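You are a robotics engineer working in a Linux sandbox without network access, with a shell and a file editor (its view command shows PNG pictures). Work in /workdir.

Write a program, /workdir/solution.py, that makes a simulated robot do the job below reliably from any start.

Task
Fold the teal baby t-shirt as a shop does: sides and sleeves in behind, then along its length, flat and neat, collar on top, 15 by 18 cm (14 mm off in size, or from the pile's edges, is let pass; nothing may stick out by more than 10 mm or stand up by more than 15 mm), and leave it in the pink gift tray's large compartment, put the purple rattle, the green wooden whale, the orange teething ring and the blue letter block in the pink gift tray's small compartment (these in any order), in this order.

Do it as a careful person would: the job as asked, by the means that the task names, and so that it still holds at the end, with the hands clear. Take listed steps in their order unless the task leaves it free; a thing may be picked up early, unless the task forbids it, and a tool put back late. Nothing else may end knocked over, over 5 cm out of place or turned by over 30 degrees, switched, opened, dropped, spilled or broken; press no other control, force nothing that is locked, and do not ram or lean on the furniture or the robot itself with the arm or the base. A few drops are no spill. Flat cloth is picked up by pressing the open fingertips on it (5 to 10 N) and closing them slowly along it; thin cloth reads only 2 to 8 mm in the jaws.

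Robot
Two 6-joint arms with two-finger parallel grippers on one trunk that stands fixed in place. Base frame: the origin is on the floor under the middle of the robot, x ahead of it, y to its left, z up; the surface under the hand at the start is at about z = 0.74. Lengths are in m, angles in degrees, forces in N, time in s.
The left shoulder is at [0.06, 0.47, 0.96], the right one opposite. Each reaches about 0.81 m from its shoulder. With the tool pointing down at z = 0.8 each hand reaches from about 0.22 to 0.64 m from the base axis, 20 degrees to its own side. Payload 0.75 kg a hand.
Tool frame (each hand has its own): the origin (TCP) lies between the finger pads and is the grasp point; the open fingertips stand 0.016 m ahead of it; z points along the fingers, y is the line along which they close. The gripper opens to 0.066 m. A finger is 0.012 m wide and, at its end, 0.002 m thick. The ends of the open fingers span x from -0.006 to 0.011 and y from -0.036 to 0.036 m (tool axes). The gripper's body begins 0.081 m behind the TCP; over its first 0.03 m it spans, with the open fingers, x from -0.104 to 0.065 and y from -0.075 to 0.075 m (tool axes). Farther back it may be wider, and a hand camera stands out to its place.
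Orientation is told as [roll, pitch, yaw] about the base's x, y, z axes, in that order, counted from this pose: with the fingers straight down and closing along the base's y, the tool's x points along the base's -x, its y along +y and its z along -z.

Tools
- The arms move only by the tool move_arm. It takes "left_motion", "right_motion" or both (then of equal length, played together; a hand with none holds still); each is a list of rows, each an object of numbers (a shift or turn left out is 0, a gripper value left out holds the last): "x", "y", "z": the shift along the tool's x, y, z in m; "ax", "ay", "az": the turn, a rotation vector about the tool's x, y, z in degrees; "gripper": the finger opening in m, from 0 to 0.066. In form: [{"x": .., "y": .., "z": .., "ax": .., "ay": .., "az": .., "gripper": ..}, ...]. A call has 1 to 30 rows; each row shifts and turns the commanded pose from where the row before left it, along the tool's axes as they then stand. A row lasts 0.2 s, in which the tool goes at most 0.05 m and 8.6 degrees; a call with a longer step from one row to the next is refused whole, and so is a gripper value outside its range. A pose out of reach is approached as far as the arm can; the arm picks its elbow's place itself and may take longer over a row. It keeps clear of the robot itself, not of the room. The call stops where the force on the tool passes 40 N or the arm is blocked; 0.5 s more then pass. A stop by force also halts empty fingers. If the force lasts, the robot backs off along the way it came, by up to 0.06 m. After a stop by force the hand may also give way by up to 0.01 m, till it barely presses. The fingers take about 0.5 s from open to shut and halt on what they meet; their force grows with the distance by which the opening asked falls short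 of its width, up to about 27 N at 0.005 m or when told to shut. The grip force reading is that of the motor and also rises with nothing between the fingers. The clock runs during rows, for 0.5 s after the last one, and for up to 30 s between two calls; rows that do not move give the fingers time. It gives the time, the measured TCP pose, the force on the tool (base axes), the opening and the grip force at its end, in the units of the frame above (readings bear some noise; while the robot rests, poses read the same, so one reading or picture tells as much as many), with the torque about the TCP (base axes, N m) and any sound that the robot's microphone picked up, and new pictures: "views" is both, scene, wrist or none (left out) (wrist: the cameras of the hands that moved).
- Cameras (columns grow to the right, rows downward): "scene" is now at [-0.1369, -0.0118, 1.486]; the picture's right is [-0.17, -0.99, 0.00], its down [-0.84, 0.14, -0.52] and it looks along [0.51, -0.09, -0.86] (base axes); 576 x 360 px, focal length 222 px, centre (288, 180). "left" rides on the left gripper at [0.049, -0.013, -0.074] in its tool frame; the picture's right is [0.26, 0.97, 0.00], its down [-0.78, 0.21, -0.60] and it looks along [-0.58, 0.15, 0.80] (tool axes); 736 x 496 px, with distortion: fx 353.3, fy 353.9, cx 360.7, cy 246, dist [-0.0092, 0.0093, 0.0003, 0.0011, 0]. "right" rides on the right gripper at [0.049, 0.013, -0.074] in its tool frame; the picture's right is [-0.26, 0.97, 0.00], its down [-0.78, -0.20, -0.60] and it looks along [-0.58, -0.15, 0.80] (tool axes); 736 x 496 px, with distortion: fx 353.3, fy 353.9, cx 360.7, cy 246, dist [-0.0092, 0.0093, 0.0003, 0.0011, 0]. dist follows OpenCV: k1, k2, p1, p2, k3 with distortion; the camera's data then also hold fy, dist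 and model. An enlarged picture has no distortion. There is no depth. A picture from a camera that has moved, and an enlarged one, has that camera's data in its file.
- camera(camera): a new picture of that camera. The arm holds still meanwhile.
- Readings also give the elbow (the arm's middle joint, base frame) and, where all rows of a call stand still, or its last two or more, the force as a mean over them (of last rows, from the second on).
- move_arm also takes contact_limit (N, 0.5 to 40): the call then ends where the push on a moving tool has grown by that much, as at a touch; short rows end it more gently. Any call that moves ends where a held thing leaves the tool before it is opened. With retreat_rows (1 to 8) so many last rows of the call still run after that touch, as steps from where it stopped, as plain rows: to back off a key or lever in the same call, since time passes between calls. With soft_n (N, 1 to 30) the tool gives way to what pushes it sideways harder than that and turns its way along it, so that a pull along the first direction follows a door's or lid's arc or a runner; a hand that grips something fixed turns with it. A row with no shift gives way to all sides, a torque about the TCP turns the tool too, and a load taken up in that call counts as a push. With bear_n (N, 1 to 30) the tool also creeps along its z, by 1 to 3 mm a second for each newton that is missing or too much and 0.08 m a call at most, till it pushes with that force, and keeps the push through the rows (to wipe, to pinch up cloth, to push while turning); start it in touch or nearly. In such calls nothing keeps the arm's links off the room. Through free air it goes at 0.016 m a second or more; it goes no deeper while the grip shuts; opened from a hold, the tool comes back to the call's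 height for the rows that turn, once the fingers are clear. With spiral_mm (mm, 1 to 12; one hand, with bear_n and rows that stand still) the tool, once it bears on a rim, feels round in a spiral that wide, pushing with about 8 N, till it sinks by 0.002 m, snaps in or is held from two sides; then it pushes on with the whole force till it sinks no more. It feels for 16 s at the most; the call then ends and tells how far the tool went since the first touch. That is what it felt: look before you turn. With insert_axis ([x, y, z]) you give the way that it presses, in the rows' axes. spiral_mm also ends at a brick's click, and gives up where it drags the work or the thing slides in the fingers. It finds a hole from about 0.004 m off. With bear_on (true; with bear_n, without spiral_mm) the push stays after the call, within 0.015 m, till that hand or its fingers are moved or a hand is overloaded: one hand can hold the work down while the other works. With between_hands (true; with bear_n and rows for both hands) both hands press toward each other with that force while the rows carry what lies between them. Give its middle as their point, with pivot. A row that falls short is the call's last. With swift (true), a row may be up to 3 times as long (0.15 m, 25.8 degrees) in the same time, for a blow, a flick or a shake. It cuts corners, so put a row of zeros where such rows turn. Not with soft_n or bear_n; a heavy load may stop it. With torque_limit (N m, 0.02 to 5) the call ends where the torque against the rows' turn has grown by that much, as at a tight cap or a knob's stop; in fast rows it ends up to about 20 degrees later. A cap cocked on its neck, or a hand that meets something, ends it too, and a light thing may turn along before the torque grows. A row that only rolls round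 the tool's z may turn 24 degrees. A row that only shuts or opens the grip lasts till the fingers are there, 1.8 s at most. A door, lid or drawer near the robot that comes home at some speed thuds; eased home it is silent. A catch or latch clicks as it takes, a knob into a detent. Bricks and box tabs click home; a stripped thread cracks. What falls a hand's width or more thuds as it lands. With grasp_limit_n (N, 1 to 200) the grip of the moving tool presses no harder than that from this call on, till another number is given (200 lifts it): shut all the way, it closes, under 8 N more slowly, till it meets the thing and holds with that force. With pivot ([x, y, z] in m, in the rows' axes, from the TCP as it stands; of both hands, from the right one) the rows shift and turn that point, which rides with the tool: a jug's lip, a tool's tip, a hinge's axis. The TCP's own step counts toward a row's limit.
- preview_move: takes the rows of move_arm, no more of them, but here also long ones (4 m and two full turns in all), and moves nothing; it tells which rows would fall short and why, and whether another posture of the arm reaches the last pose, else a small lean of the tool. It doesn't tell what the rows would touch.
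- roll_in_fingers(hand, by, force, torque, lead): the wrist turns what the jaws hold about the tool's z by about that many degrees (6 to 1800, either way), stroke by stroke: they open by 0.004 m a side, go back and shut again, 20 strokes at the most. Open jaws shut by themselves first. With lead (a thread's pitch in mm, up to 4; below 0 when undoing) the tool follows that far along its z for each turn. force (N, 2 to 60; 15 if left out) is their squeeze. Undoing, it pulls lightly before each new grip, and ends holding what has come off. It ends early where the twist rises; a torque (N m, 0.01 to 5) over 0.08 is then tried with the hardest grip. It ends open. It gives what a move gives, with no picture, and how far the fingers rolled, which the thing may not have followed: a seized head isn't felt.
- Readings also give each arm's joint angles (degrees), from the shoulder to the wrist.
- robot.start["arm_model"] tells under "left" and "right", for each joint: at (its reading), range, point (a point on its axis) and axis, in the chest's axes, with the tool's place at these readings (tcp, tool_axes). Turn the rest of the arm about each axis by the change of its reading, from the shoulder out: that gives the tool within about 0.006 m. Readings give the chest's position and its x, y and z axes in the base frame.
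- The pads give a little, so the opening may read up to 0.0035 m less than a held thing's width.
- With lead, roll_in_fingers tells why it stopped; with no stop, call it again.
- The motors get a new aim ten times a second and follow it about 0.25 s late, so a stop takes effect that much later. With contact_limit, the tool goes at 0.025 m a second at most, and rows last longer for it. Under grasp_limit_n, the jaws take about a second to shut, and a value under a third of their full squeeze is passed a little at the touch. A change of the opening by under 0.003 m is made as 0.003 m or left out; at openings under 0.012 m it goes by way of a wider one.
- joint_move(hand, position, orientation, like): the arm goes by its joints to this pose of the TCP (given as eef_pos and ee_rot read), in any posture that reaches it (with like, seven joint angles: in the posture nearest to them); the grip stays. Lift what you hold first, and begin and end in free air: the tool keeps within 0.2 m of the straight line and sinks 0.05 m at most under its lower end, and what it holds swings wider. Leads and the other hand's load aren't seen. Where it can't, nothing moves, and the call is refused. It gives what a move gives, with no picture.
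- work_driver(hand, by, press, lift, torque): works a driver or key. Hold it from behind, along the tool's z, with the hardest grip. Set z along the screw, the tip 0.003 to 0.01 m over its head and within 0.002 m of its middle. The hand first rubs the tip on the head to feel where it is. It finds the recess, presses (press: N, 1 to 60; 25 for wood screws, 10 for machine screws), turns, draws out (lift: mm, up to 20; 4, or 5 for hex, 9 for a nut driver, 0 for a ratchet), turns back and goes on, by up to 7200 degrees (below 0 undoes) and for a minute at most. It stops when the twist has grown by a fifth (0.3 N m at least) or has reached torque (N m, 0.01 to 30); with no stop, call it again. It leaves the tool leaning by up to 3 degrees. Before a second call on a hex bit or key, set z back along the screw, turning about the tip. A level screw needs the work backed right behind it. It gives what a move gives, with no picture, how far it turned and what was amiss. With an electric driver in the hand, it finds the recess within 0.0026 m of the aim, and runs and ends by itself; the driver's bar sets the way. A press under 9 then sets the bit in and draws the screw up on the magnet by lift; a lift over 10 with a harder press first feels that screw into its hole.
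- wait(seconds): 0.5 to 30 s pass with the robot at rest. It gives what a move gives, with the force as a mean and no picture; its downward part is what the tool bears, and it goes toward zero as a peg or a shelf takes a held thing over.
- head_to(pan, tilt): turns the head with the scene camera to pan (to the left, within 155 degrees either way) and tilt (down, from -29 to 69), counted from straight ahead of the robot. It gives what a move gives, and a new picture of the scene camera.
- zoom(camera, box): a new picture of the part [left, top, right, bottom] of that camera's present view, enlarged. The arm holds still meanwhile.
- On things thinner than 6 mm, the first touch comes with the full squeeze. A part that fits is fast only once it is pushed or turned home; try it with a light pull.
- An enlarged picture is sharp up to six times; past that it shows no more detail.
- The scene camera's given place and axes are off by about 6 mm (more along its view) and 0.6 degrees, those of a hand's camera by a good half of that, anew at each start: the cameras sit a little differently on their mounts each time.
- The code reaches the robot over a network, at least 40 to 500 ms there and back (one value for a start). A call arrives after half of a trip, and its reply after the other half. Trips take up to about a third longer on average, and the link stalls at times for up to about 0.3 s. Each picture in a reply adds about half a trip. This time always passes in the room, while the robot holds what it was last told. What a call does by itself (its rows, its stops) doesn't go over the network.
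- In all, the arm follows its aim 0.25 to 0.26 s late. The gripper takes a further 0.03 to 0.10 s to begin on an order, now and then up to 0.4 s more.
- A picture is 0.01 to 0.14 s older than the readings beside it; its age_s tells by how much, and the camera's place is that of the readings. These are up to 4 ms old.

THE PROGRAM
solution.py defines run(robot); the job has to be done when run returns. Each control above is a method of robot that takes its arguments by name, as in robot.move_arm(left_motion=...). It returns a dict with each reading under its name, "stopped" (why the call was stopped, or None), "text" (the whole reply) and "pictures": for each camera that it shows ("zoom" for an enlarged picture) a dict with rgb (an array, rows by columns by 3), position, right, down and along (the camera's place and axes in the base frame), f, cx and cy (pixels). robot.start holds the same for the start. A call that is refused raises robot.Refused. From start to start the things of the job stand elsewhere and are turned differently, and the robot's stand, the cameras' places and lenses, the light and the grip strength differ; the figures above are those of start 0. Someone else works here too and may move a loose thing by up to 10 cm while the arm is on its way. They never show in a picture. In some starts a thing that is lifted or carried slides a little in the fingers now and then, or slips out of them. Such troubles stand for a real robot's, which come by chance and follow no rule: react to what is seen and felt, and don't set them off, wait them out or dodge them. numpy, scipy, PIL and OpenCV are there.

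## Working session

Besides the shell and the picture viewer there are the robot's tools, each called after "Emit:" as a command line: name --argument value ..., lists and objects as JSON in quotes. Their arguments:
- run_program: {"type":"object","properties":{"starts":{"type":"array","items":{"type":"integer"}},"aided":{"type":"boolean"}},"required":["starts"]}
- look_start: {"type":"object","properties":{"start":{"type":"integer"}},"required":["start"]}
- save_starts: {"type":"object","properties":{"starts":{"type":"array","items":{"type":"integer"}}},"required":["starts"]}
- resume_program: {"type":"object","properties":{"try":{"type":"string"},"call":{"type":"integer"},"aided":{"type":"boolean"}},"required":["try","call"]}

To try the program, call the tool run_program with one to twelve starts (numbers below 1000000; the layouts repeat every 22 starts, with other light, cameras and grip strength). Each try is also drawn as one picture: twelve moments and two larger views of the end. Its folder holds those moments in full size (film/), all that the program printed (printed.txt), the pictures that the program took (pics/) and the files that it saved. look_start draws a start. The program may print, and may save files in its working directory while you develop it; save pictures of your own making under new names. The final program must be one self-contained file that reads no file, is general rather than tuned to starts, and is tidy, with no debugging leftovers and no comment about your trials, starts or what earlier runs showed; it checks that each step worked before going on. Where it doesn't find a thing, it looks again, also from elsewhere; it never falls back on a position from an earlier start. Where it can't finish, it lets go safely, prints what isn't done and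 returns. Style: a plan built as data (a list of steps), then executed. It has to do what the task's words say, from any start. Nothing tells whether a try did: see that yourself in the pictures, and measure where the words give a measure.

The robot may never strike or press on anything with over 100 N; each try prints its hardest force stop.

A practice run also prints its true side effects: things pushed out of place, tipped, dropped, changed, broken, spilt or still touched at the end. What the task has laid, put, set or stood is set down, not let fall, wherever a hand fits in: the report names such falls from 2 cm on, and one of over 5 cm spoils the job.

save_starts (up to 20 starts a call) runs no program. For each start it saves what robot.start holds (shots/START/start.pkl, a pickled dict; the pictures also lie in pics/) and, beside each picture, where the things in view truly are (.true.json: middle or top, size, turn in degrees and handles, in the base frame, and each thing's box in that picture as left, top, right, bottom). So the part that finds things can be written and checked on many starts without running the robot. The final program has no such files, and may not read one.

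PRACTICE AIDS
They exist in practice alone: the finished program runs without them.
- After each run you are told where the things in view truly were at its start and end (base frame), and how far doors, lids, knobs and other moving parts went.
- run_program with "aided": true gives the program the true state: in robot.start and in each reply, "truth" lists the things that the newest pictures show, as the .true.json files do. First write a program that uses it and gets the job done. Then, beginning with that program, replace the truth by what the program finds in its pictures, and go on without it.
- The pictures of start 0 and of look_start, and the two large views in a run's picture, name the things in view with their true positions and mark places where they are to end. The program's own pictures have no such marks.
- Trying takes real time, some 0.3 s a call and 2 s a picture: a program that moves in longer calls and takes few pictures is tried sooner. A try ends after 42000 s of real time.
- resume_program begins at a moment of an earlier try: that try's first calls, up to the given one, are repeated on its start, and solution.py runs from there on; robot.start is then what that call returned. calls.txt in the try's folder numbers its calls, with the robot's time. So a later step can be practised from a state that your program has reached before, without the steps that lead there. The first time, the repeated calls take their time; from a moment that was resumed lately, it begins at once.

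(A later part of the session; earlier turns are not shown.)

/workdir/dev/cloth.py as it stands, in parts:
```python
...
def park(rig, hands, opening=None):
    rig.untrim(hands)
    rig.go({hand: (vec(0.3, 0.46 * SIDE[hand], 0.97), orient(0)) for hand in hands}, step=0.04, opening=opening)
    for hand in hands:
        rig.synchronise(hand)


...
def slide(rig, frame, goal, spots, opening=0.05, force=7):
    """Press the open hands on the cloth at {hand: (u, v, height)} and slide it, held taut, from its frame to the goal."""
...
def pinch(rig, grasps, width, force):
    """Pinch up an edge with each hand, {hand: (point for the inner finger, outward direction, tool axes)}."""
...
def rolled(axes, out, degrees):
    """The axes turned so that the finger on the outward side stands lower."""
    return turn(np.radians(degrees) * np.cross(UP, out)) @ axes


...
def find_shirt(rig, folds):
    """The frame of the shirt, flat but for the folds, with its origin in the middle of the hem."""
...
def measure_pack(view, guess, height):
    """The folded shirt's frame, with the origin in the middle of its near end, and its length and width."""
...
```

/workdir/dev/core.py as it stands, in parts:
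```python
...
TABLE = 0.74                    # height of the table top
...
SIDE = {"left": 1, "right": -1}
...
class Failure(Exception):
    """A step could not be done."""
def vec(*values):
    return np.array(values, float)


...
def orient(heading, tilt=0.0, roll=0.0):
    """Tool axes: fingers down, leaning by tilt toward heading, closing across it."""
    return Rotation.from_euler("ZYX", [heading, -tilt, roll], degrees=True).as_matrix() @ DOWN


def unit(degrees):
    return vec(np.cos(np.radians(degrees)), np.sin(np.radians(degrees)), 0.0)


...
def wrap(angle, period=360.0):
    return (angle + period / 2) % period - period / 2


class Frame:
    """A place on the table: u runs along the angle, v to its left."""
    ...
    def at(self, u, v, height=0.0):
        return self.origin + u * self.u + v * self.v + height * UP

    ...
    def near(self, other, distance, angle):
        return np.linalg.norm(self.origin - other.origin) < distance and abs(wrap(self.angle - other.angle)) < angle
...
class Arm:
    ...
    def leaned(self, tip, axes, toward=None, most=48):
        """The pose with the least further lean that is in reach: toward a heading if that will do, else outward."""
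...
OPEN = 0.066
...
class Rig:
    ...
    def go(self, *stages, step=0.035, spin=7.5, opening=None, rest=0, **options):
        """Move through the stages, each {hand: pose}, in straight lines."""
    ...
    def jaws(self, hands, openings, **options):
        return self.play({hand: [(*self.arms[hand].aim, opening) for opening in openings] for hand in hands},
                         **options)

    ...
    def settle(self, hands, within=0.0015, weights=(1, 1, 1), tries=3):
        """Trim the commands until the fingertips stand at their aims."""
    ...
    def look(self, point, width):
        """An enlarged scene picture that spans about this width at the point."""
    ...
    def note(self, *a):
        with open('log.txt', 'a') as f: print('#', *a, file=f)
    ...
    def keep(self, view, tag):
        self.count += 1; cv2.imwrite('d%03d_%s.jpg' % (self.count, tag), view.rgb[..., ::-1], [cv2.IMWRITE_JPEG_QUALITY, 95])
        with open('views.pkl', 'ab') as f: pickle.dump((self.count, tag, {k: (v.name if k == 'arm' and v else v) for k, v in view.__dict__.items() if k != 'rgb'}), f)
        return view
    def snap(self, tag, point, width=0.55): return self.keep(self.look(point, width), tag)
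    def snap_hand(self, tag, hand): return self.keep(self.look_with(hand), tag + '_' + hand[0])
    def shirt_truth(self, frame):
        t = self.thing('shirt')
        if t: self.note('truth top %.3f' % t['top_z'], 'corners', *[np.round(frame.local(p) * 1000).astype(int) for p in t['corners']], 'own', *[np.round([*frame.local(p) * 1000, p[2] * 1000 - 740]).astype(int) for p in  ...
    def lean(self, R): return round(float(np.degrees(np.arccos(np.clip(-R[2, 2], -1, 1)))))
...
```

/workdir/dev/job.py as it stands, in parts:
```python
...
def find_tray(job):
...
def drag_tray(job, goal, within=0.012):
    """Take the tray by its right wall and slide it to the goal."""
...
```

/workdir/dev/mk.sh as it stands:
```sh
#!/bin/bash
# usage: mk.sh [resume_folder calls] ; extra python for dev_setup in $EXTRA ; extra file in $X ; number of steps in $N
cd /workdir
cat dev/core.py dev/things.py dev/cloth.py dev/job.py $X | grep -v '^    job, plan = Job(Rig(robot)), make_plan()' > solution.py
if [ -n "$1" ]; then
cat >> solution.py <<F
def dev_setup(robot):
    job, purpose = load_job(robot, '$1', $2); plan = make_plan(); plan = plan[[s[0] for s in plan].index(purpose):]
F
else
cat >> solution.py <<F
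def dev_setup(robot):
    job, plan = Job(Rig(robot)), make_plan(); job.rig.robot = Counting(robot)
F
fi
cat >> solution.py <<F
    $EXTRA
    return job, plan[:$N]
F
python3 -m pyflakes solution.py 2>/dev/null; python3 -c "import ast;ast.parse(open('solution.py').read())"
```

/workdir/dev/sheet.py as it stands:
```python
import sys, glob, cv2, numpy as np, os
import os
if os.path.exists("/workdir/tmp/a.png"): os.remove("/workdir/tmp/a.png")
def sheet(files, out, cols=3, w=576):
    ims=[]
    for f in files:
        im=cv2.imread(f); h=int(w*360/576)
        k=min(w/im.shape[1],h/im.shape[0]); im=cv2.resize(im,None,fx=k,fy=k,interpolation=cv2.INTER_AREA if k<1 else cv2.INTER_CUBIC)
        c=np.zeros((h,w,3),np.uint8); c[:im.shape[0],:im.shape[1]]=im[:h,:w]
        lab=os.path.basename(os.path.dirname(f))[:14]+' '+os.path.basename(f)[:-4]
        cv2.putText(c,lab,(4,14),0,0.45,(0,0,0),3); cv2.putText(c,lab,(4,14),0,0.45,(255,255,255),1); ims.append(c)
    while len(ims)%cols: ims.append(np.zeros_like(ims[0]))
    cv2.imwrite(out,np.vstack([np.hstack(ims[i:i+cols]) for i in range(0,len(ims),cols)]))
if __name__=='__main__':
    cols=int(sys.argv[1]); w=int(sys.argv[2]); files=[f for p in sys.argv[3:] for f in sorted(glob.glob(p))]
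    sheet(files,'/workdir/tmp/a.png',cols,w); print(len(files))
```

```bash
cd /workdir && ls runs/025_start27 runs/025_start27/film && grep '^#' runs/025_start27/log.txt | cut -c1-260
```

```text
runs/025_start27:
calls.txt
d001_shirt.jpg
d002_tray.jpg
d003_tray.jpg
d004_tray.jpg
d005_rattle.jpg
d006_whale.jpg
d007_ring.jpg
d008_block.jpg
d009_shirt.jpg
d010_shirt.jpg
d011_shirt.jpg
d012_shirt.jpg
d013_shirt.jpg
d014_press_r.jpg
d015_press_l.jpg
d016_shut_r.jpg
d017_shut_l.jpg
d018_fold.jpg
d019_end_r.jpg
d020_end_l.jpg
d021_fold.jpg
d022_fold.jpg
d023_fold.jpg
d024_shirt.jpg
d025_shirt.jpg
d026_shirt.jpg
d027_fold.jpg
d028_press_l.jpg
d029_press_r.jpg
d030_shut_l.jpg
d031_shut_r.jpg
d032_fold.jpg
d033_fold.jpg
d034_fold.jpg
d035_fold.jpg
d036_end_l.jpg
d037_end_r.jpg
d038_fold.jpg
d039_fold.jpg
d040_fold.jpg
d041_shirt.jpg
d042_press_l.jpg
d043_press_r.jpg
d044_shut_l.jpg
d045_shut_r.jpg
d046_lifted.jpg
d047_laid.jpg
d048_pack.jpg
d049_pack.jpg
d050_pack.jpg
d051_pack.jpg
d052_tray.jpg
d053_tray.jpg
d054_press_l.jpg
d055_press_r.jpg
d056_shut_l.jpg
d057_shut_r.jpg
d058_hang.jpg
d059_laid_l.jpg
d060_opened_l.jpg
d061_done.jpg
d062_st_r.jpg
d063_st_r.jpg
d064_st_r.jpg
d065_st_r.jpg
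d066_done.jpg
d067_pt_r.jpg
d068_pt_r.jpg
d069_pt_r.jpg
d070_pt_r.jpg
d071_rattle.jpg
d072_whale.jpg
d073_ring.jpg
d074_block.jpg
d075_tray.jpg
d076_tray.jpg
d077_tray.jpg
d078_stowed.jpg
d079_rattle.jpg
d080_hover.jpg
d081_held_l.jpg
d082_over.jpg
d083_down_l.jpg
d084_stowed.jpg
d085_tray.jpg
d086_stowed.jpg
d087_whale.jpg
d088_hover.jpg
d089_held_l.jpg
d090_over.jpg
d091_down_l.jpg
d092_stowed.jpg
d093_tray.jpg
d094_stowed.jpg
d095_ring.jpg
d096_hover.jpg
d097_held_l.jpg
d098_over.jpg
d099_down_l.jpg
d100_stowed.jpg
d101_tray.jpg
d102_stowed.jpg
d103_block.jpg
d104_hover.jpg
d105_held_l.jpg
d106_over.jpg
d107_down_l.jpg
d108_stowed.jpg
d109_tray.jpg
d110_tray.jpg
film
film.png
frames.pkl
job.pkl
log.txt
pics
printed.txt
solution.py
trace.pkl
views.pkl

runs/025_start27/film:
00_0s.png
01_20s.png
02_43s.png
03_82s.png
04_105s.png
05_133s.png
06_170s.png
07_213s.png
08_270s.png
09_376s.png
10_463s.png
11_550s.png
# STEP survey the flat shirt 0
# CALL 0
# shirt Frame(0.2580, 0.0883, -5.4) 1.0
# calib Frame(0.2673, 0.0927, -5.7) [1.   1.   1.   1.   0.93 0.93 1.   1.   1.   0.99 0.97 1.  ] [72, 72, 71, 75, 76, 75, 71, 75, 74, 73, 73, 77] 
# STEP make room for the folding 0
# CALL 27
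# tray Frame(0.4481, -0.3116, 3.8) 0.99 {'name': "pink gift tray's large compartment", 'top': [0.441, -0.309, 0.744], 'size': [0.184, 0.214], 'yaw': -86.0}
# tray Frame(0.4481, -0.3116, 3.7) 0.99 {'name': "pink gift tray's large compartment", 'top': [0.441, -0.309, 0.744], 'size': [0.184, 0.214], 'yaw': -86.0}
# tray Frame(0.4456, -0.3456, 0.9) 0.99 {'name': "pink gift tray's large compartment", 'top': [0.438, -0.343, 0.744], 'size': [0.184, 0.214], 'yaw': -89.0}
# purple rattle Frame(0.3093, 0.2965, 15.9) 1.0 {'name': 'purple rattle', 'centre': [0.303, 0.299, 0.756], 'size': [0.096, 0.036, 0.031], 'yaw': 17.0, 'tilt': 0, 'foot_top_z': [0.74, 0.771]}
# green wooden whale Frame(0.4636, 0.3776, -3.9) 0.93 {'name': 'green wooden whale', 'centre': [0.445, 0.378, 0.75], 'size': [0.063, 0.02, 0.032], 'yaw': -2.0, 'tilt': 90, 'foot_top_z': [0.74, 0.76]}
# orange teething ring Frame(0.3726, 0.3943, -6.7) 1.0 {'name': 'orange teething ring', 'centre': [0.365, 0.396, 0.748], 'size': [0.052, 0.049, 0.016], 'yaw': -88.0, 'tilt': 0, 'foot_top_z': [0.74, 0.756]}
# blue letter block Frame(0.3274, 0.4606, 29.3) 0.65 {'name': 'blue letter block', 'centre': [0.32, 0.459, 0.758], 'size': [0.036, 0.036, 0.036], 'yaw': 94.0, 'tilt': 0, 'foot_top_z': [0.74, 0.776]}
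# STEP fold the left side and sleeve in 0
# CALL 48
# shirt Frame(0.2674, 0.0924, -5.6) 1.0
# shirt Frame(0.2995, -0.0779, 23.0) 0.95
# shirt Frame(0.3015, -0.0612, 21.1) 0.95
# FAILED the shirt does not slide to its place
# STEP fold the left side and sleeve in 1
# CALL 81
# shirt Frame(0.3002, -0.0623, 20.4) 0.93
# shirt Frame(0.3030, -0.0636, 21.0) 0.93
# fold 1 Frame(0.2938, -0.0488, 21.0) 0.99 639 (array([0.0686, 0.0731]), array([0.02, 0.3 ]))
# wanted [0.069 0.074] lines [0.07345848 0.08243284] tilts [25, 21]
# fold 1 Frame(0.2936, -0.0488, 21.0) 1.0 634 (array([0.0684, 0.0726]), array([0.02, 0.3 ]))
# fold 1 Frame(0.2937, -0.0486, 21.4) 0.97 648 (array([0.068 , 0.0726]), array([0.02, 0.3 ]))
# fold 1 Frame(0.2913, -0.0507, 22.4) 0.98 461 (array([0.0691, 0.0722]), array([0.02, 0.31]))
# truth top 0.762 corners [   5 -135] [ 267 -207] [329  80] [ 1 73] own [   5 -135    2] [ 5 25 18] [267 -40  16] [ 267 -207    2] neck [339   3]
# STEP fold the right side and sleeve in 0
# CALL 116
# shirt Frame(0.2917, -0.0503, 22.4) 1.0
# shirt Frame(0.3022, 0.0892, -15.0) 0.9
# shirt Frame(0.2958, 0.0807, -13.5) 0.94
# fold 1 Frame(0.2959, 0.0808, -14.2) 1.0 475 (array([0.0789, 0.0762]), array([0.02, 0.31]))
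# fold -1 Frame(0.2875, 0.0735, -13.1) 1.0 375 (array([0.071, 0.08 ]), array([0.02, 0.23]))
# wanted [0.063      0.07176341] lines [0.06444336 0.07903078] tilts [25, 39]
# fold -1 Frame(0.2860, 0.0803, -15.5) 1.0 353 (array([0.0672, 0.0693]), array([0.02, 0.21]))
# wanted [0.063      0.07176341] lines [0.06344915 0.07730308] tilts [25, 41]
# fold -1 Frame(0.2853, 0.0875, -17.8) 1.0 378 (array([0.0661, 0.0656]), array([0.02, 0.2 ]))
# wanted [0.063      0.07176341] lines [0.06360705 0.07593239] tilts [25, 31]
# fold -1 Frame(0.2842, 0.0928, -19.1) 1.0 412 (array([0.0663, 0.0658]), array([0.02, 0.3 ]))
# wanted [0.063      0.07176341] lines [0.06275427 0.07540655] tilts [25, 30]
# fold -1 Frame(0.2834, 0.0984, -20.1) 1.0 426 (array([0.0656, 0.0665]), array([0.02, 0.31]))
# fold -1 Frame(0.2834, 0.0975, -19.7) 1.0 421 (array([0.0676, 0.069 ]), array([0.02, 0.31]))
# fold -1 Frame(0.2831, 0.0978, -19.4) 0.94 742 (array([0.0681, 0.0707]), array([0.02, 0.31]))
# truth top 0.765 corners [333 -72] [323  74] [-6 76] [  0 -69] own [  4 -13  13] [-5 35 16] [251 -41  12] [261  54  22] neck [334  -3]
# STEP fold the shirt along its length 0
# CALL 172
# shirt Frame(0.2831, 0.0977, -19.4) 1.0
# lifted Frame(0.2607, 0.1006, -19.0) 1.0 skews {'left': 0, 'right': 24} tilts [43, 30]
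# pack Frame(0.4667, 0.0427, -24.4) len 0.177 wid 0.157
# truth top 0.776 corners [159 -73] [148  71] [-9 68] [ -4 -73] own [150 -18   4] [154  35   7] [ 79 -44  11] [92 53 11] neck [158  -2]
# STEP bring the folded shirt near 0
# CALL 197
# pack Frame(0.4667, 0.0429, -24.6) len 0.177 wid 0.157
# truth top 0.776 corners [159 -72] [148  71] [-9 68] [ -4 -73] own [150 -18   4] [154  35   7] [ 79 -44  11] [92 53 11] neck [159  -2]
# pack Frame(0.3586, 0.1203, 1.0) len 0.178 wid 0.152
# truth top 0.774 corners [ -3 -66] [160 -70] [153  74] [-5 73] own [151 -15   4] [156  38   7] [ 80 -40  11] [94 57 10] neck [160   1]
# STEP lay the shirt in the large compartment 0
# CALL 208
# {'depth': 0.03, 'out': 0.01, 'roll': 9, 'h': 0.008, 'force': 6, 'du': 0.008, 'pitch': 0, 'pats': [(0.06, -0.035), (0.06, 0.035)]}
# pack Frame(0.3587, 0.1202, 1.0) len 0.178 wid 0.152
# truth top 0.774 corners [ -3 -66] [160 -70] [153  74] [-5 73] own [151 -15   4] [156  38   7] [ 80 -40  11] [94 57 10] neck [160   1]
# tray Frame(0.4456, -0.3455, 0.9) 0.99 {'name': "pink gift tray's large compartment", 'top': [0.438, -0.343, 0.744], 'size': [0.184, 0.214], 'yaw': -89.0}
# tray Frame(0.4101, -0.0820, -0.3) 0.99 {'name': "pink gift tray's large compartment", 'top': [0.402, -0.08, 0.744], 'size': [0.184, 0.214], 'yaw': -90.0}
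# truth top 0.779 corners [-90 -65] [ 68 -53] [62 77] [-87  91] own [-68 -38   9] [-74  48  14] [-28 -28  25] [-60  52  20] neck [-96  14]
# truth top 0.776 corners [-92 -64] [ 69 -60] [66 74] [-86  91] own [-70 -37   9] [-74  48  14] [-30 -29  25] [-60  52  20] neck [-97  15]
# STEP bring the tray to the toys 0
# CALL 268
# purple rattle Frame(0.3094, 0.2965, 16.0) 1.0 {'name': 'purple rattle', 'centre': [0.303, 0.299, 0.756], 'size': [0.096, 0.036, 0.031], 'yaw': 17.0, 'tilt': 0, 'foot_top_z': [0.74, 0.771]}
# green wooden whale Frame(0.4637, 0.3776, -3.9) 0.93 {'name': 'green wooden whale', 'centre': [0.445, 0.378, 0.75], 'size': [0.063, 0.02, 0.032], 'yaw': -2.0, 'tilt': 90, 'foot_top_z': [0.74, 0.76]}
# orange teething ring Frame(0.3726, 0.3943, -9.0) 1.0 {'name': 'orange teething ring', 'centre': [0.365, 0.396, 0.748], 'size': [0.052, 0.049, 0.016], 'yaw': -88.0, 'tilt': 0, 'foot_top_z': [0.74, 0.756]}
# blue letter block Frame(0.3275, 0.4597, 22.9) 0.65 {'name': 'blue letter block', 'centre': [0.32, 0.459, 0.758], 'size': [0.036, 0.036, 0.036], 'yaw': 94.0, 'tilt': 0, 'foot_top_z': [0.74, 0.776]}
# tray Frame(0.4156, -0.0779, -0.1) 0.99 {'name': "pink gift tray's large compartment", 'top': [0.407, -0.076, 0.744], 'size': [0.184, 0.214], 'yaw': -90.0}
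# tray Frame(0.3300, 0.0688, -0.9) 0.75 {'name': "pink gift tray's large compartment", 'top': [0.322, 0.07, 0.744], 'size': [0.184, 0.214], 'yaw': -91.0}
# STEP put the purple rattle in the small compartment 0
# CALL 288
# tray Frame(0.3293, 0.0687, -0.9) 0.77 {'name': "pink gift tray's large compartment", 'top': [0.322, 0.07, 0.744], 'size': [0.184, 0.214], 'yaw': -91.0}
# {'name': 'purple rattle', 'centre': [0.303, 0.299, 0.756], 'size': [0.096, 0.036, 0.031], 'yaw': 17.0, 'tilt': 0, 'foot_top_z': [0.74, 0.771]}
# purple rattle Frame(0.3093, 0.2965, 15.9) 1.0 {'name': 'purple rattle', 'centre': [0.303, 0.299, 0.756], 'size': [0.096, 0.036, 0.031], 'yaw': 17.0, 'tilt': 0, 'foot_top_z': [0.74, 0.771]}
# hover Frame(0.3094, 0.2968, 16.5) 0.98
# grip lean 0 roll 0
# {'name': 'purple rattle', 'centre': [0.484, 0.014, 0.76], 'size': [0.096, 0.036, 0.031], 'yaw': -1.0, 'tilt': 0, 'foot_top_z': [0.744, 0.775]}
# STEP put the green wooden whale in the small compartment 0
# CALL 313
# tray Frame(0.3199, 0.0773, -0.1) 0.76 {'name': "pink gift tray's large compartment", 'top': [0.312, 0.079, 0.744], 'size': [0.184, 0.214], 'yaw': -90.0}
# {'name': 'green wooden whale', 'centre': [0.445, 0.378, 0.75], 'size': [0.063, 0.02, 0.032], 'yaw': -2.0, 'tilt': 90, 'foot_top_z': [0.74, 0.76]}
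# green wooden whale Frame(0.4640, 0.3778, -4.1) 0.93 {'name': 'green wooden whale', 'centre': [0.445, 0.378, 0.75], 'size': [0.063, 0.02, 0.032], 'yaw': -2.0, 'tilt': 90, 'foot_top_z': [0.74, 0.76]}
# hover Frame(0.4633, 0.3760, -4.3) 0.96
# grip lean 0 roll 0
# {'name': 'green wooden whale', 'centre': [0.467, 0.07, 0.754], 'size': [0.063, 0.02, 0.032], 'yaw': -1.0, 'tilt': 90, 'foot_top_z': [0.744, 0.764]}
# STEP put the orange teething ring in the small compartment 0
# CALL 337
# tray Frame(0.3183, 0.0813, 0.7) 0.74 {'name': "pink gift tray's large compartment", 'top': [0.311, 0.083, 0.744], 'size': [0.184, 0.214], 'yaw': -89.0}
# {'name': 'orange teething ring', 'centre': [0.365, 0.396, 0.748], 'size': [0.052, 0.049, 0.016], 'yaw': -88.0, 'tilt': 0, 'foot_top_z': [0.74, 0.756]}
# orange teething ring Frame(0.3726, 0.3943, -2.8) 1.0 {'name': 'orange teething ring', 'centre': [0.365, 0.396, 0.748], 'size': [0.052, 0.049, 0.016], 'yaw': -88.0, 'tilt': 0, 'foot_top_z': [0.74, 0.756]}
# hover Frame(0.3725, 0.3945, 3.7) 1.0
# grip lean 0 roll 0
# {'name': 'orange teething ring', 'centre': [0.45, 0.133, 0.752], 'size': [0.052, 0.049, 0.016], 'yaw': -73.0, 'tilt': 0, 'foot_top_z': [0.744, 0.76]}
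# STEP put the blue letter block in the small compartment 0
# CALL 361
# tray Frame(0.3172, 0.0852, 1.4) 0.74 {'name': "pink gift tray's large compartment", 'top': [0.309, 0.087, 0.744], 'size': [0.184, 0.214], 'yaw': -88.0}
# {'name': 'blue letter block', 'centre': [0.32, 0.459, 0.758], 'size': [0.036, 0.036, 0.036], 'yaw': 94.0, 'tilt': 0, 'foot_top_z': [0.74, 0.776]}
# blue letter block Frame(0.3276, 0.4607, 31.4) 0.67 {'name': 'blue letter block', 'centre': [0.32, 0.459, 0.758], 'size': [0.036, 0.036, 0.036], 'yaw': 94.0, 'tilt': 0, 'foot_top_z': [0.74, 0.776]}
# hover Frame(0.3311, 0.4606, 10.2) 0.74
# grip lean 0 roll 0
# {'name': 'blue letter block', 'centre': [0.507, 0.139, 0.762], 'size': [0.036, 0.036, 0.036], 'yaw': 89.0, 'tilt': 0, 'foot_top_z': [0.744, 0.78]}
# STEP put the tray back 0
# CALL 386
# tray Frame(0.3171, 0.0853, 1.6) 0.75 {'name': "pink gift tray's large compartment", 'top': [0.309, 0.087, 0.744], 'size': [0.184, 0.214], 'yaw': -88.0}
# tray Frame(0.4491, -0.3128, 4.9) 0.99 {'name': "pink gift tray's large compartment", 'top': [0.442, -0.31, 0.744], 'size': [0.184, 0.214], 'yaw': -85.0}
```

```bash
cd /workdir && python3 dev/sheet.py 3 620 runs/025_start27/d041* runs/025_start27/d046* runs/025_start27/d047* runs/025_start27/d051* runs/025_start27/d058* runs/025_start27/d061* runs/025_start27/d066* runs/022_start39/*done* runs/022_start39/*hang*
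```

```text
9
```

View /workdir/tmp/a.png

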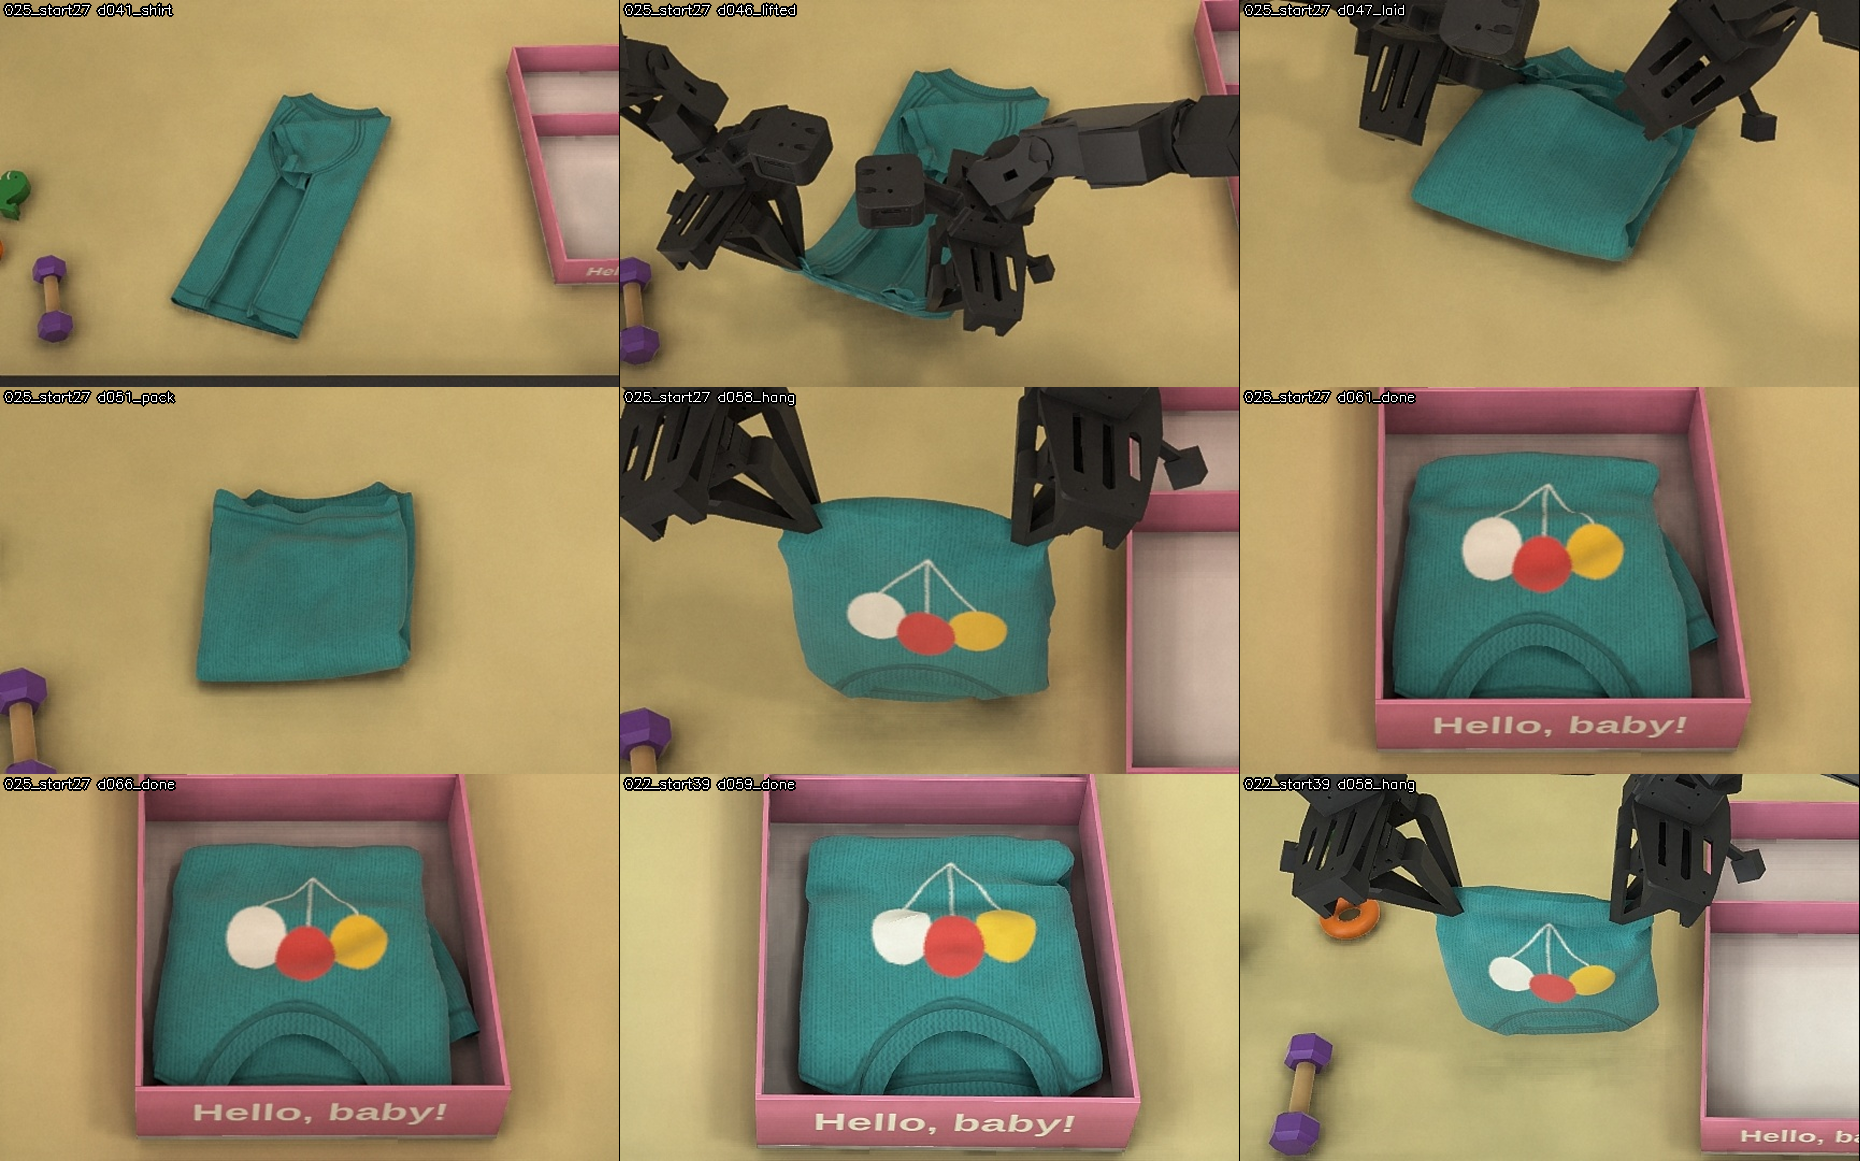

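```bash
cd /workdir && cat > dev/x2.py <<'EOF'

def tr(rig, tag, frame, at=None, width=0.45):
    rig.snap(tag, frame.at(0.09, 0) if at is None else at, width); rig.note(tag); rig.shirt_truth(frame)

def fold_length(job):
    """Take the shoulders and lay them on the hem."""
    rig, shirt = job.rig, find_shirt(job.rig, job.folds)
    rig.shirt_truth(shirt)
    depth = P['depth']

    def pose(hand, u, middle, height, skew, roll=0):
        heading = shirt.angle - (90 - skew) * SIDE[hand]
        axes = rolled(orient(heading, 30), unit(heading + 90 * SIDE[hand]), roll)
        return rig.arms[hand].leaned(shirt.at(u, middle + 0.05 * SIDE[hand], height), axes, heading)

    hem, shoulders = np.polyval(job.folds[1] - job.folds[-1], [0.01, 0.33]) / 2
    grasps = {hand: pose(hand, 0.345 - depth, shoulders, 0.004, 25, 6) for hand in HANDS}
    rig.note('tilts', [rig.lean(e[1]) for e in grasps.values()], [np.degrees(e[1][2, 1]).round() for e in grasps.values()])
    pinch(rig, {hand: (tip, unit(shirt.angle + 25 * SIDE[hand]), axes) for hand, (tip, axes) in grasps.items()},
          depth + 0.009, 7)
    tr(rig, 'pinched', shirt, shirt.at(0.2, 0), 0.6)
    rig.go(*[{hand: pose(hand, u, shoulders, h, skew) for hand in HANDS} for u, h, skew in
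             [(0.305, 0.07, 20), (0.26, 0.12, 10), (0.20, 0.15, 0)]], step=0.012)
    tr(rig, 'apex', shirt, shirt.at(0.17, 0, 0.05), 0.5)
    rig.go(*[{hand: pose(hand, u, hem, h, skew, roll) for hand in HANDS} for u, h, skew, roll in
             [(0.13, 0.14, 0, 0), (0.07, 0.10, -8, -8)]], step=0.012)
    tr(rig, 'past', shirt, shirt.at(0.1, 0, 0.05), 0.5)
    rig.go(*[{hand: pose(hand, u, hem, h, skew, roll) for hand in HANDS} for u, h, skew, roll in
             [(0.035, 0.06, -15, -15), (0.022, 0.026, -15, -15)]], step=0.012)
    rig.settle(HANDS, 0.003, (1, 1, 0), 1)
    tr(rig, 'laid', shirt)
    rig.jaws(HANDS, [0.014, 0.03, 0.04, 0.04])
    rig.go({hand: rig.arms[hand].leaned(tip + vec(0, 0.015 * SIDE[hand], 0.07), axes)
            for hand in HANDS for tip, axes in [rig.arms[hand].aim]}, step=0.02)
    park(rig, HANDS)
    tr(rig, 'folded', shirt, None, 0.35)
    job.pack = Frame(*shirt.at(0.175, 0)[:2], shirt.angle + 180)
    find_pack(job)

def find_pack(job):
    view = job.rig.look(job.pack.at(0.09, 0), 0.45)
    job.pack, length, width = measure_pack(view, job.pack, TABLE + 0.016)
    job.rig.keep(view, 'pack'); job.rig.note('pack', job.pack, 'len %.3f wid %.3f' % (length, width)); job.rig.shirt_truth(job.pack)  #dbg
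    return length, width

PACK_STATION = Frame(0.385, 0.0, 180)

def bring_pack(job):
    for _ in range(3):
        find_pack(job)
        if job.pack.near(PACK_STATION, 0.016, 5):
            return
        back = lambda f: Frame(*f.at(0.18, 0)[:2], f.angle - 180)
        slide(job.rig, back(job.pack), back(PACK_STATION), {"left": (0.085, 0.0, 0.012)}, OPEN)
        job.pack = PACK_STATION
    raise Failure("the folded shirt does not slide to its place")

LAY_IN = [(-0.107, 0.09), (-0.05, 0.08), (0.0, 0.055), (0.04, 0.032), (0.07, 0.017)]

def lay_in(job):
    rig = job.rig
    find_pack(job)
    goal = Frame(*job.pack.at(-0.14, 0)[:2], wrap(job.pack.angle + 180))
    tray = find_tray(job)
    drag_tray(job, Frame(goal.origin[0] + 0.005, tray.origin[1] + 0.03, goal.angle), 0.02)
    drag_tray(job, goal, 0.008)
    pack, tray, depth = job.pack, job.tray, P['depth2']

    def poses(at, u, height, roll=0, ahead=1):
        return {hand: rig.arms[hand].leaned(at.at(u, 0.048 * SIDE[hand] * ahead, height), rolled(
            orient(heading, 30), ahead * at.u, roll), 0) for hand in HANDS for heading in [at.angle - 90 * SIDE[hand] * ahead]}

    pinch(rig, {hand: (tip, -pack.u, axes) for hand, (tip, axes) in poses(pack, depth, 0.008, 9, -1).items()},
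          depth + 0.009, 7)
    tr(rig, 'pinched', pack)
    rig.go(poses(pack, 0.022, 0.05, 0, -1), poses(pack, 0.02, 0.09, 0, -1), step=0.012)
    tr(rig, 'raised', pack)
    rig.go(*[poses(tray, u, height) for u, height in LAY_IN[:3]], step=0.012)
    tr(rig, 'onrim', tray, tray.at(-0.08, 0))
    rig.go(*[poses(tray, u, height) for u, height in LAY_IN[3:]], step=0.012)
    rig.settle(HANDS, 0.003, (1, 1, 0), 1)
    tr(rig, 'in', tray, tray.at(0, 0))
    rig.jaws(HANDS, [0.016, 0.03, 0.04, 0.04])
    rig.go(poses(tray, 0.07, 0.05), poses(tray, 0.06, 0.13), step=0.012)
    park(rig, HANDS)
    tr(rig, 'done', tray, tray.at(0, 0), 0.35)
    rig.go({'right': rig.arms['right'].leaned(tray.at(-0.06, -0.02, 0.16), orient(tray.angle, -15))}, step=0.04, rest=1, opening=OPEN); rig.snap_hand('top', 'right')
    park(rig, ['right'])

P = dict(depth=0.026, depth2=0.025)
ATTEMPTS = 1
EOF
grep -n 'CALL\|STEP' runs/022_start39/log.txt | head -20; X=dev/x2.py N=3 dev/mk.sh 022_start39 149
```

```text
1:# STEP survey the flat shirt 0
2:# CALL 0
19:# STEP make room for the folding 0
20:# CALL 27
54:# STEP fold the left side and sleeve in 0
55:# CALL 66
89:# STEP fold the right side and sleeve in 0
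90:# CALL 102
135:# STEP fold the shirt along its length 0
136:# CALL 149
154:# STEP bring the folded shirt near 0
155:# CALL 170
168:# STEP lay the shirt in the large compartment 0
169:# CALL 180
200:# STEP bring the tray to the toys 0
201:# CALL 216
218:# STEP put the purple rattle in the small compartment 0
219:# CALL 236
242:# STEP put the green wooden whale in the small compartment 0
243:# CALL 261
```

Emit:
resume_program --try "022_start39" --call 149 --aided true

```text
start 39: the program ran to its end; ended at 367 s after 96 calls; force stops 0; side effects: none; picture: runs/026_start39/film.png
truly, at the start (base frame, m): pink gift tray's large compartment top [0.414, -0.291, 0.744], turned -88.0 degrees; teal baby t-shirt middle [0.381, 0.067, 0.742], its own corners (two of the hem, then the upper outer ends) [[0.19, -0.056, 0.742], [0.207, 0.212, 0.744], [0.481, 0.27, 0.743], [0.455, -0.147, 0.743]], the middle of its top edge [0.541, 0.057, 0.742], 100% lying open; purple rattle middle [0.334, 0.328, 0.756], turned 6.0 degrees; pink gift tray's small compartment top [0.58, -0.286, 0.744], turned -88.0 degrees; green wooden whale middle [0.614, 0.355, 0.75], turned -125.0 degrees; orange teething ring middle [0.547, 0.234, 0.748], turned -157.0 degrees; blue letter block middle [0.478, 0.441, 0.758], turned -83.0 degrees; pink gift tray middle [0.472, -0.289, 0.765], turned -88.0 degrees
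truly, at the end (base frame, m): pink gift tray's large compartment top [0.527, 0.007, 0.744], turned -93.0 degrees; teal baby t-shirt middle [0.519, 0.0, 0.756], its own corners (two of the hem, then the upper outer ends) [[0.428, -0.008, 0.754], [0.435, 0.048, 0.759], [0.498, -0.019, 0.756], [0.568, -0.038, 0.755]], the middle of its top edge [0.443, 0.016, 0.75], 29% lying open; purple rattle middle [0.334, 0.328, 0.756], turned 6.0 degrees; pink gift tray's small compartment top [0.693, 0.0, 0.744], turned -93.0 degrees; green wooden whale middle [0.614, 0.355, 0.75], turned -125.0 degrees; orange teething ring middle [0.523, 0.334, 0.748], turned -127.0 degrees; blue letter block middle [0.478, 0.441, 0.758], turned -83.0 degrees; green puzzle box middle [0.34, -0.705, 0.758], turned -93.0 degrees; blue marble box middle [0.24, -0.705, 0.758], turned -85.0 degrees; orange jacks box middle [0.44, -0.715, 0.755], turned -83.0 degrees; red domino box middle [0.245, -0.825, 0.757], turned -87.0 degrees; yellow crayon box middle [0.345, -0.825, 0.751], turned -94.0 degrees
Done.
```

```bash
cd /workdir && cut -c1-230 runs/026_start39/log.txt | grep -v '^lower\|^park\|^withdraw' ; ls runs/026_start39; python3 dev/sheet.py 4 480 runs/026_start39/d00[146789]* runs/026_start39/d010* runs/026_start39/*pinched* runs/026_start39/*raised* runs/026_start39/*onrim* runs/026_start39/*_in.jpg runs/026_start39/*done* runs/026_start39/*top*
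```

```text
# STEP fold the shirt along its length 0
# CALL 150
# shirt Frame(0.2910, 0.0598, -8.7) 0.98
# truth top 0.767 corners [325 -79] [329  75] [ 2 75] [ -3 -61] own [ 6 -1 16] [ 7 31 19] [252 -37  12] [264  47  25] neck [334  -3]
# tilts [45, 37] [np.float64(6.0), np.float64(6.0)]
press     w26 t224.9 | l [635  60 755] e[ 8 -7 20] r[-1 -1  1] F[ 3  0 11] o35.4 g0 | r [616 -49 751] e[ 6  5 16] r[ 1 -1 -1] F[ 1 -1 14] o34.3 g0 
press     w38 t226.2 | l [633  60 755] e[ 11 -11  27] r[-2 -1  1] F[ 0 -1 12] o34.8 g0 | r [614 -49 751] e[ 9  9 22] r[ 2 -2  0] F[10  6  9] o35.1 g0 
pinch     w132 t234.3 | l [629  58 753] e[  7 -13  25] r[-1 -1  0] F[-7  3 14] o1.9 g20 | r [613 -48 751] e[ 7 11 22] r[ 2 -1  0] F[-2 -1 11] o2.2 g9 
pinch     w154 t235.9 | l [625  59 755] e[ -4   1 -17] r[1 1 0] F[14 -7 -5] o1.9 g20 | r [609 -48 752] e[ -3   0 -17] r[-1  1  0] F[17 11 -6] o1.9 g8 
# pinched
# truth top 0.766 corners [317 -81] [355  42] [15 76] [ 11 -62] own [20 -2 16] [22 31 19] [267 -36  12] [282  46  21] neck [342  -4]
fold_leng w204 t240.9 | l [498  80 874] e[  2   4 -16] r[1 1 0] F[13 -8 -2] o1.6 g20 | r [482 -23 876] e[  1   0 -14] r[-1  1  0] F[11  9 -2] o1.9 g7 
# apex
# truth top 0.888 corners [217 -69] [197  86] [ 7 76] [  6 -64] own [13 -5 15] [15 31 19] [187 -28  67] [171 -17   8] neck [211  -1]
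fold_leng w227 t244.5 | l [370 111 830] e[  1   5 -10] r[1 1 0] F[ 6 -5 -4] o1.6 g19 | r [355   7 829] e[  1  -1 -11] r[-1  1  0] F[ 7  9 -4] o1.9 g8 
# past
# truth top 0.848 corners [180 -54] [165  95] [-2 73] [  8 -66] own [11 -8 15] [10 29 19] [ 95 -10  21] [162 -13  11] neck [67  8]
fold_leng w245 t247.2 | l [327 116 770] e[5 2 4] r[ 0 -1  0] F[1 0 3] o1.6 g20 | r [311  17 772] e[5 2 6] r[1 0 0] F[2 1 3] o1.9 g7 
settle    w250 t248.1 | l [321 113 769] e[0 0 3] r[ 0 -1  0] F[0 0 3] o1.6 g19 | r [306  14 767] e[-1 -1  1] r[0 0 0] F[2 4 0] o1.9 g8 
# laid
# truth top 0.784 corners [165 -58] [151  95] [-9 71] [  7 -71] own [  6 -12  13] [ 4 27 20] [ 86 -12  15] [151 -15  18] neck [9 7]
fold_leng w261 t250.1 | l [319 115 767] e[-3  2  1] r[ 1 -1  0] F[0 0 2] o39.7 g0 | r [305  14 766] e[-1 -1  0] r[0 0 0] F[ 2  3 -1] o40.0 g0 
fold_leng w270 t251.7 | l [317 129 830] e[-5  0 -6] r[1 0 0] F[ 5 -6 -5] o39.7 g0 | r [303  -2 829] e[-4 -1 -7] r[-1  0  0] F[ 3  8 -6] o40.0 g0 
# folded
# truth top 0.784 corners [165 -58] [153  95] [-9 72] [  7 -71] own [  6 -12  13] [ 3 27 17] [ 87 -12  16] [152 -15  17] neck [10  6]
# pack Frame(0.4643, 0.0530, 176.2) len 0.180 wid 0.166
# truth top 0.784 corners [14 76] [ 12 -77] [176 -68] [173  76] own [168  17  13] [168 -22  17] [88 24 16] [23 33 17] neck [163   0]
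# STEP bring the folded shirt near 0
# CALL 175
# pack Frame(0.4645, 0.0569, 179.6) len 0.182 wid 0.167
# truth top 0.784 corners [19 79] [  8 -74] [172 -74] [177  69] own [169  11  13] [167 -28  17] [89 23 16] [25 35 17] neck [163  -6]
press     w286 t263.7 | l [370  58 750] e[ 2 -2  2] r[ 0 -1  0] F[0 1 5] o65.6 g0 
press     w296 t265.0 | l [371  58 748] e[ 5 -4  8] r[-1 -2  0] F[-3  4 12] o65.6 g0 
slide     w320 t267.5 | l [303   6 747] e[17  1  8] r[-1 -2  1] F[ 1  9 15] o65.9 g1 
slide     w331 t268.6 | l [290  -1 747] e[18  1  8] r[-1 -2  1] F[ 3  3 15] o65.9 g0 
# pack Frame(0.3711, 0.0096, 183.8) len 0.161 wid 0.171
# truth top 0.784 corners [23 84] [  1 -67] [165 -79] [180  64] own [167   6  13] [162 -32  16] [90 24 14] [26 40 17] neck [160 -10]
press     w363 t281.5 | l [276   5 749] e[1 0 1] r[ 0 -1  0] F[-2  6  4] o65.6 g0 
press     w377 t282.8 | l [277   5 748] e[ 3 -4  8] r[ 0 -1  0] F[-1  0 11] o65.6 g0 
slide     w392 t284.1 | l [283  -2 747] e[-5 -7  9] r[ 0 -1  0] F[-6  8 14] o65.6 g0 
slide     w402 t284.9 | l [287  -1 748] e[ -9 -10   9] r[-1 -1 -1] F[-6  7 14] o65.6 g0 
# pack Frame(0.3870, 0.0076, 178.1) len 0.172 wid 0.172
# truth top 0.784 corners [22 85] [  0 -66] [166 -78] [179  66] own [168   7  13] [162 -32  16] [90 24 14] [26 41 17] neck [159 -10]
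# STEP lay the shirt in the large compartment 0
# CALL 196
# pack Frame(0.3877, 0.0073, 177.7) len 0.174 wid 0.172
# truth top 0.784 corners [22 85] [  1 -67] [167 -77] [179  67] own [169   8  13] [163 -31  16] [91 24 14] [26 40 17] neck [160  -9]
# tray Frame(0.4175, -0.3501, 0.4) 1.0 {'name': "pink gift tray's large compartment", 'top': [0.413, -0.343, 0.744], 'size': [0.184, 0.214], 'yaw': -89.0}
# tray Frame(0.4175, -0.3501, 0.4) 1.0 {'name': "pink gift tray's large compartment", 'top': [0.413, -0.343, 0.744], 'size': [0.184, 0.214], 'yaw': -89.0}
drag_tray w422 t295.9 | r [ 460 -440  771] e[2 4 1] r[1 0 0] F[2 1 3] o30.0 g0 
drag_tray w424 t298.6 | r [ 460 -440  769] e[ 2  3 -1] r[1 0 0] F[1 0 4] o2.7 g17 
drag_tray w427 t301.1 | r [ 566 -415  770] e[-3  0  0] r[1 0 0] F[-11  -2   5] o2.7 g17 
drag_tray w428 t302.4 | r [ 566 -414  767] e[-3  1 -3] r[1 1 0] F[-10  -2   2] o23.5 g0 
# tray Frame(0.5291, -0.3257, -1.8) 1.0 {'name': "pink gift tray's large compartment", 'top': [0.523, -0.318, 0.744], 'size': [0.184, 0.214], 'yaw': -91.0}
# tray Frame(0.5291, -0.3256, -1.8) 1.0 {'name': "pink gift tray's large compartment", 'top': [0.523, -0.318, 0.744], 'size': [0.184, 0.214], 'yaw': -91.0}
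drag_tray w435 t312.4 | r [ 568 -417  772] e[2 3 2] r[1 0 0] F[-1  0  3] o29.7 g0 
drag_tray w437 t315.1 | r [ 568 -418  770] e[2 3 0] r[1 0 0] F[1 0 3] o2.7 g17 
drag_tray w443 t320.0 | r [567 -99 770] e[ 3 -6  0] r[ 0  1 -1] F[-10 -10   3] o2.7 g16 
settle    w444 t320.9 | r [565 -92 770] e[1 2 0] r[0 0 0] F[-11 -10   2] o2.7 g15 
drag_tray w445 t322.2 | r [563 -89 770] e[-1  4  0] r[0 0 0] F[-11 -11   2] o23.5 g0 
# tray Frame(0.5269, 0.0028, -3.0) 1.0 {'name': "pink gift tray's large compartment", 'top': [0.518, 0.007, 0.744], 'size': [0.184, 0.214], 'yaw': -93.0}
press     w485 t334.9 | l [383  53 750] e[ 3 -6  7] r[-1  0  1] F[-4  4 13] o34.0 g2 | r [380 -38 752] e[3 6 9] r[ 2  0 -1] F[-2 -3 16] o34.3 g2 
press     w499 t336.1 | l [383  54 750] e[  5 -10  12] r[-1 -1  1] F[-2  2 17] o34.3 g2 | r [379 -39 752] e[ 5 10 13] r[ 2  0 -1] F[-2 -1 18] o34.0 g1 
pinch     w532 t339.0 | l [382  52 752] e[  3 -12  14] r[-1 -1  1] F[-3  2 18] o6.5 g20 | r [376 -36 753] e[ 2 12 15] r[ 2 -1  0] F[-4 -2 19] o4.1 g33 
pinch     w558 t340.9 | l [380  56 757] e[ -2   4 -12] r[1 0 0] F[ 2 -3 -4] o5.4 g33 | r [374 -38 761] e[ -2  -1 -11] r[-1  1  0] F[ 0  2 -4] o3.2 g33 
# pinched
# truth top 0.778 corners [12 85] [ 11 -70] [154 -80] [170  65] own [157   9  12] [152 -34  16] [81 25 14] [17 38  7] neck [146  -8]
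lay_in    w598 t343.8 | l [365  60 815] e[ -5   4 -15] r[1 0 0] F[ 0 -2 -6] o5.1 g33 | r [362 -39 819] e[ -4   1 -11] r[-1  1  0] F[ 0  3 -5] o3.0 g33 
# raised
# truth top 0.826 corners [19 85] [ 25 -74] [146 -74] [153  71] own [143  13  13] [141 -27  15] [74 26 19] [27 40 61] neck [135  -4]
lay_in    w662 t347.8 | l [527  51 793] e[-3  1 -2] r[ 0  0 -1] F[-12   7   2] o5.1 g33 | r [522 -42 797] e[-2  3  2] r[0 1 0] F[-10  -7   2] o3.0 g33 
# onrim
# truth top 0.817 corners [  1 -84] [-2 71] [-134   63] [-128  -70] own [-127  -18   35] [-134   31   48] [-72 -26  41] [ -6 -38  37] neck [-125   10]
lay_in    w706 t350.3 | l [599  45 766] e[-1 -3  9] r[0 0 0] F[-13   7  11] o5.1 g33 | r [594 -44 763] e[-1  5  6] r[0 1 0] F[-5 -3  5] o3.0 g32 
settle    w720 t351.2 | r [595 -43 763] e[0 5 6] r[1 0 0] F[11  9  6] o3.0 g32 
# in
# truth top 0.777 corners [ 72 -82] [71 68] [-75  74] [-83 -76] own [-78 -18  15] [-74  39  20] [ -7 -24  17] [ 64 -35   9] neck [-64   8]
lay_in    w745 t353.1 | l [603  43 772] e[ 4 -4 15] r[-1 -1  1] F[-4  2 10] o39.2 g0 | r [599 -46 767] e[ 5  3 10] r[ 1  0 -1] F[7 6 6] o39.4 g0 
lay_in    w759 t355.8 | l [588  53 845] e[ -1   5 -25] r[1 1 0] F[ 5 -3 -5] o39.7 g0 | r [584 -55 848] e[ -1  -7 -22] r[-1  2  0] F[ 2  2 -5] o40.0 g0 
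# done
# truth top 0.777 corners [ 51 -84] [70 65] [-95  76] [-104  -75] own [-98 -16  14] [-94  40  19] [-28 -23  16] [ 43 -39  15] neck [-84   9]
lay_in    w762 t363.1 | r [467 -13 902] e[1 1 2] r[0 0 0] F[-12 -11  -2] o65.9 g0 
calls.txt
d001_shirt.jpg
d002_press_l.jpg
d003_press_r.jpg
d004_shut_l.jpg
d005_shut_r.jpg
d006_pinched.jpg
d007_apex.jpg
d008_past.jpg
d009_laid.jpg
d010_folded.jpg
d011_pack.jpg
d012_pack.jpg
d013_pack.jpg
d014_pack.jpg
d015_pack.jpg
d016_tray.jpg
d017_tray.jpg
d018_tray.jpg
d019_tray.jpg
d020_tray.jpg
d021_press_l.jpg
d022_press_r.jpg
d023_shut_l.jpg
d024_shut_r.jpg
d025_pinched.jpg
d026_raised.jpg
d027_onrim.jpg
d028_in.jpg
d029_done.jpg
d030_top_r.jpg
film
film.png
job.pkl
log.txt
pics
printed.txt
solution.py
trace.pkl
views.pkl
14
```

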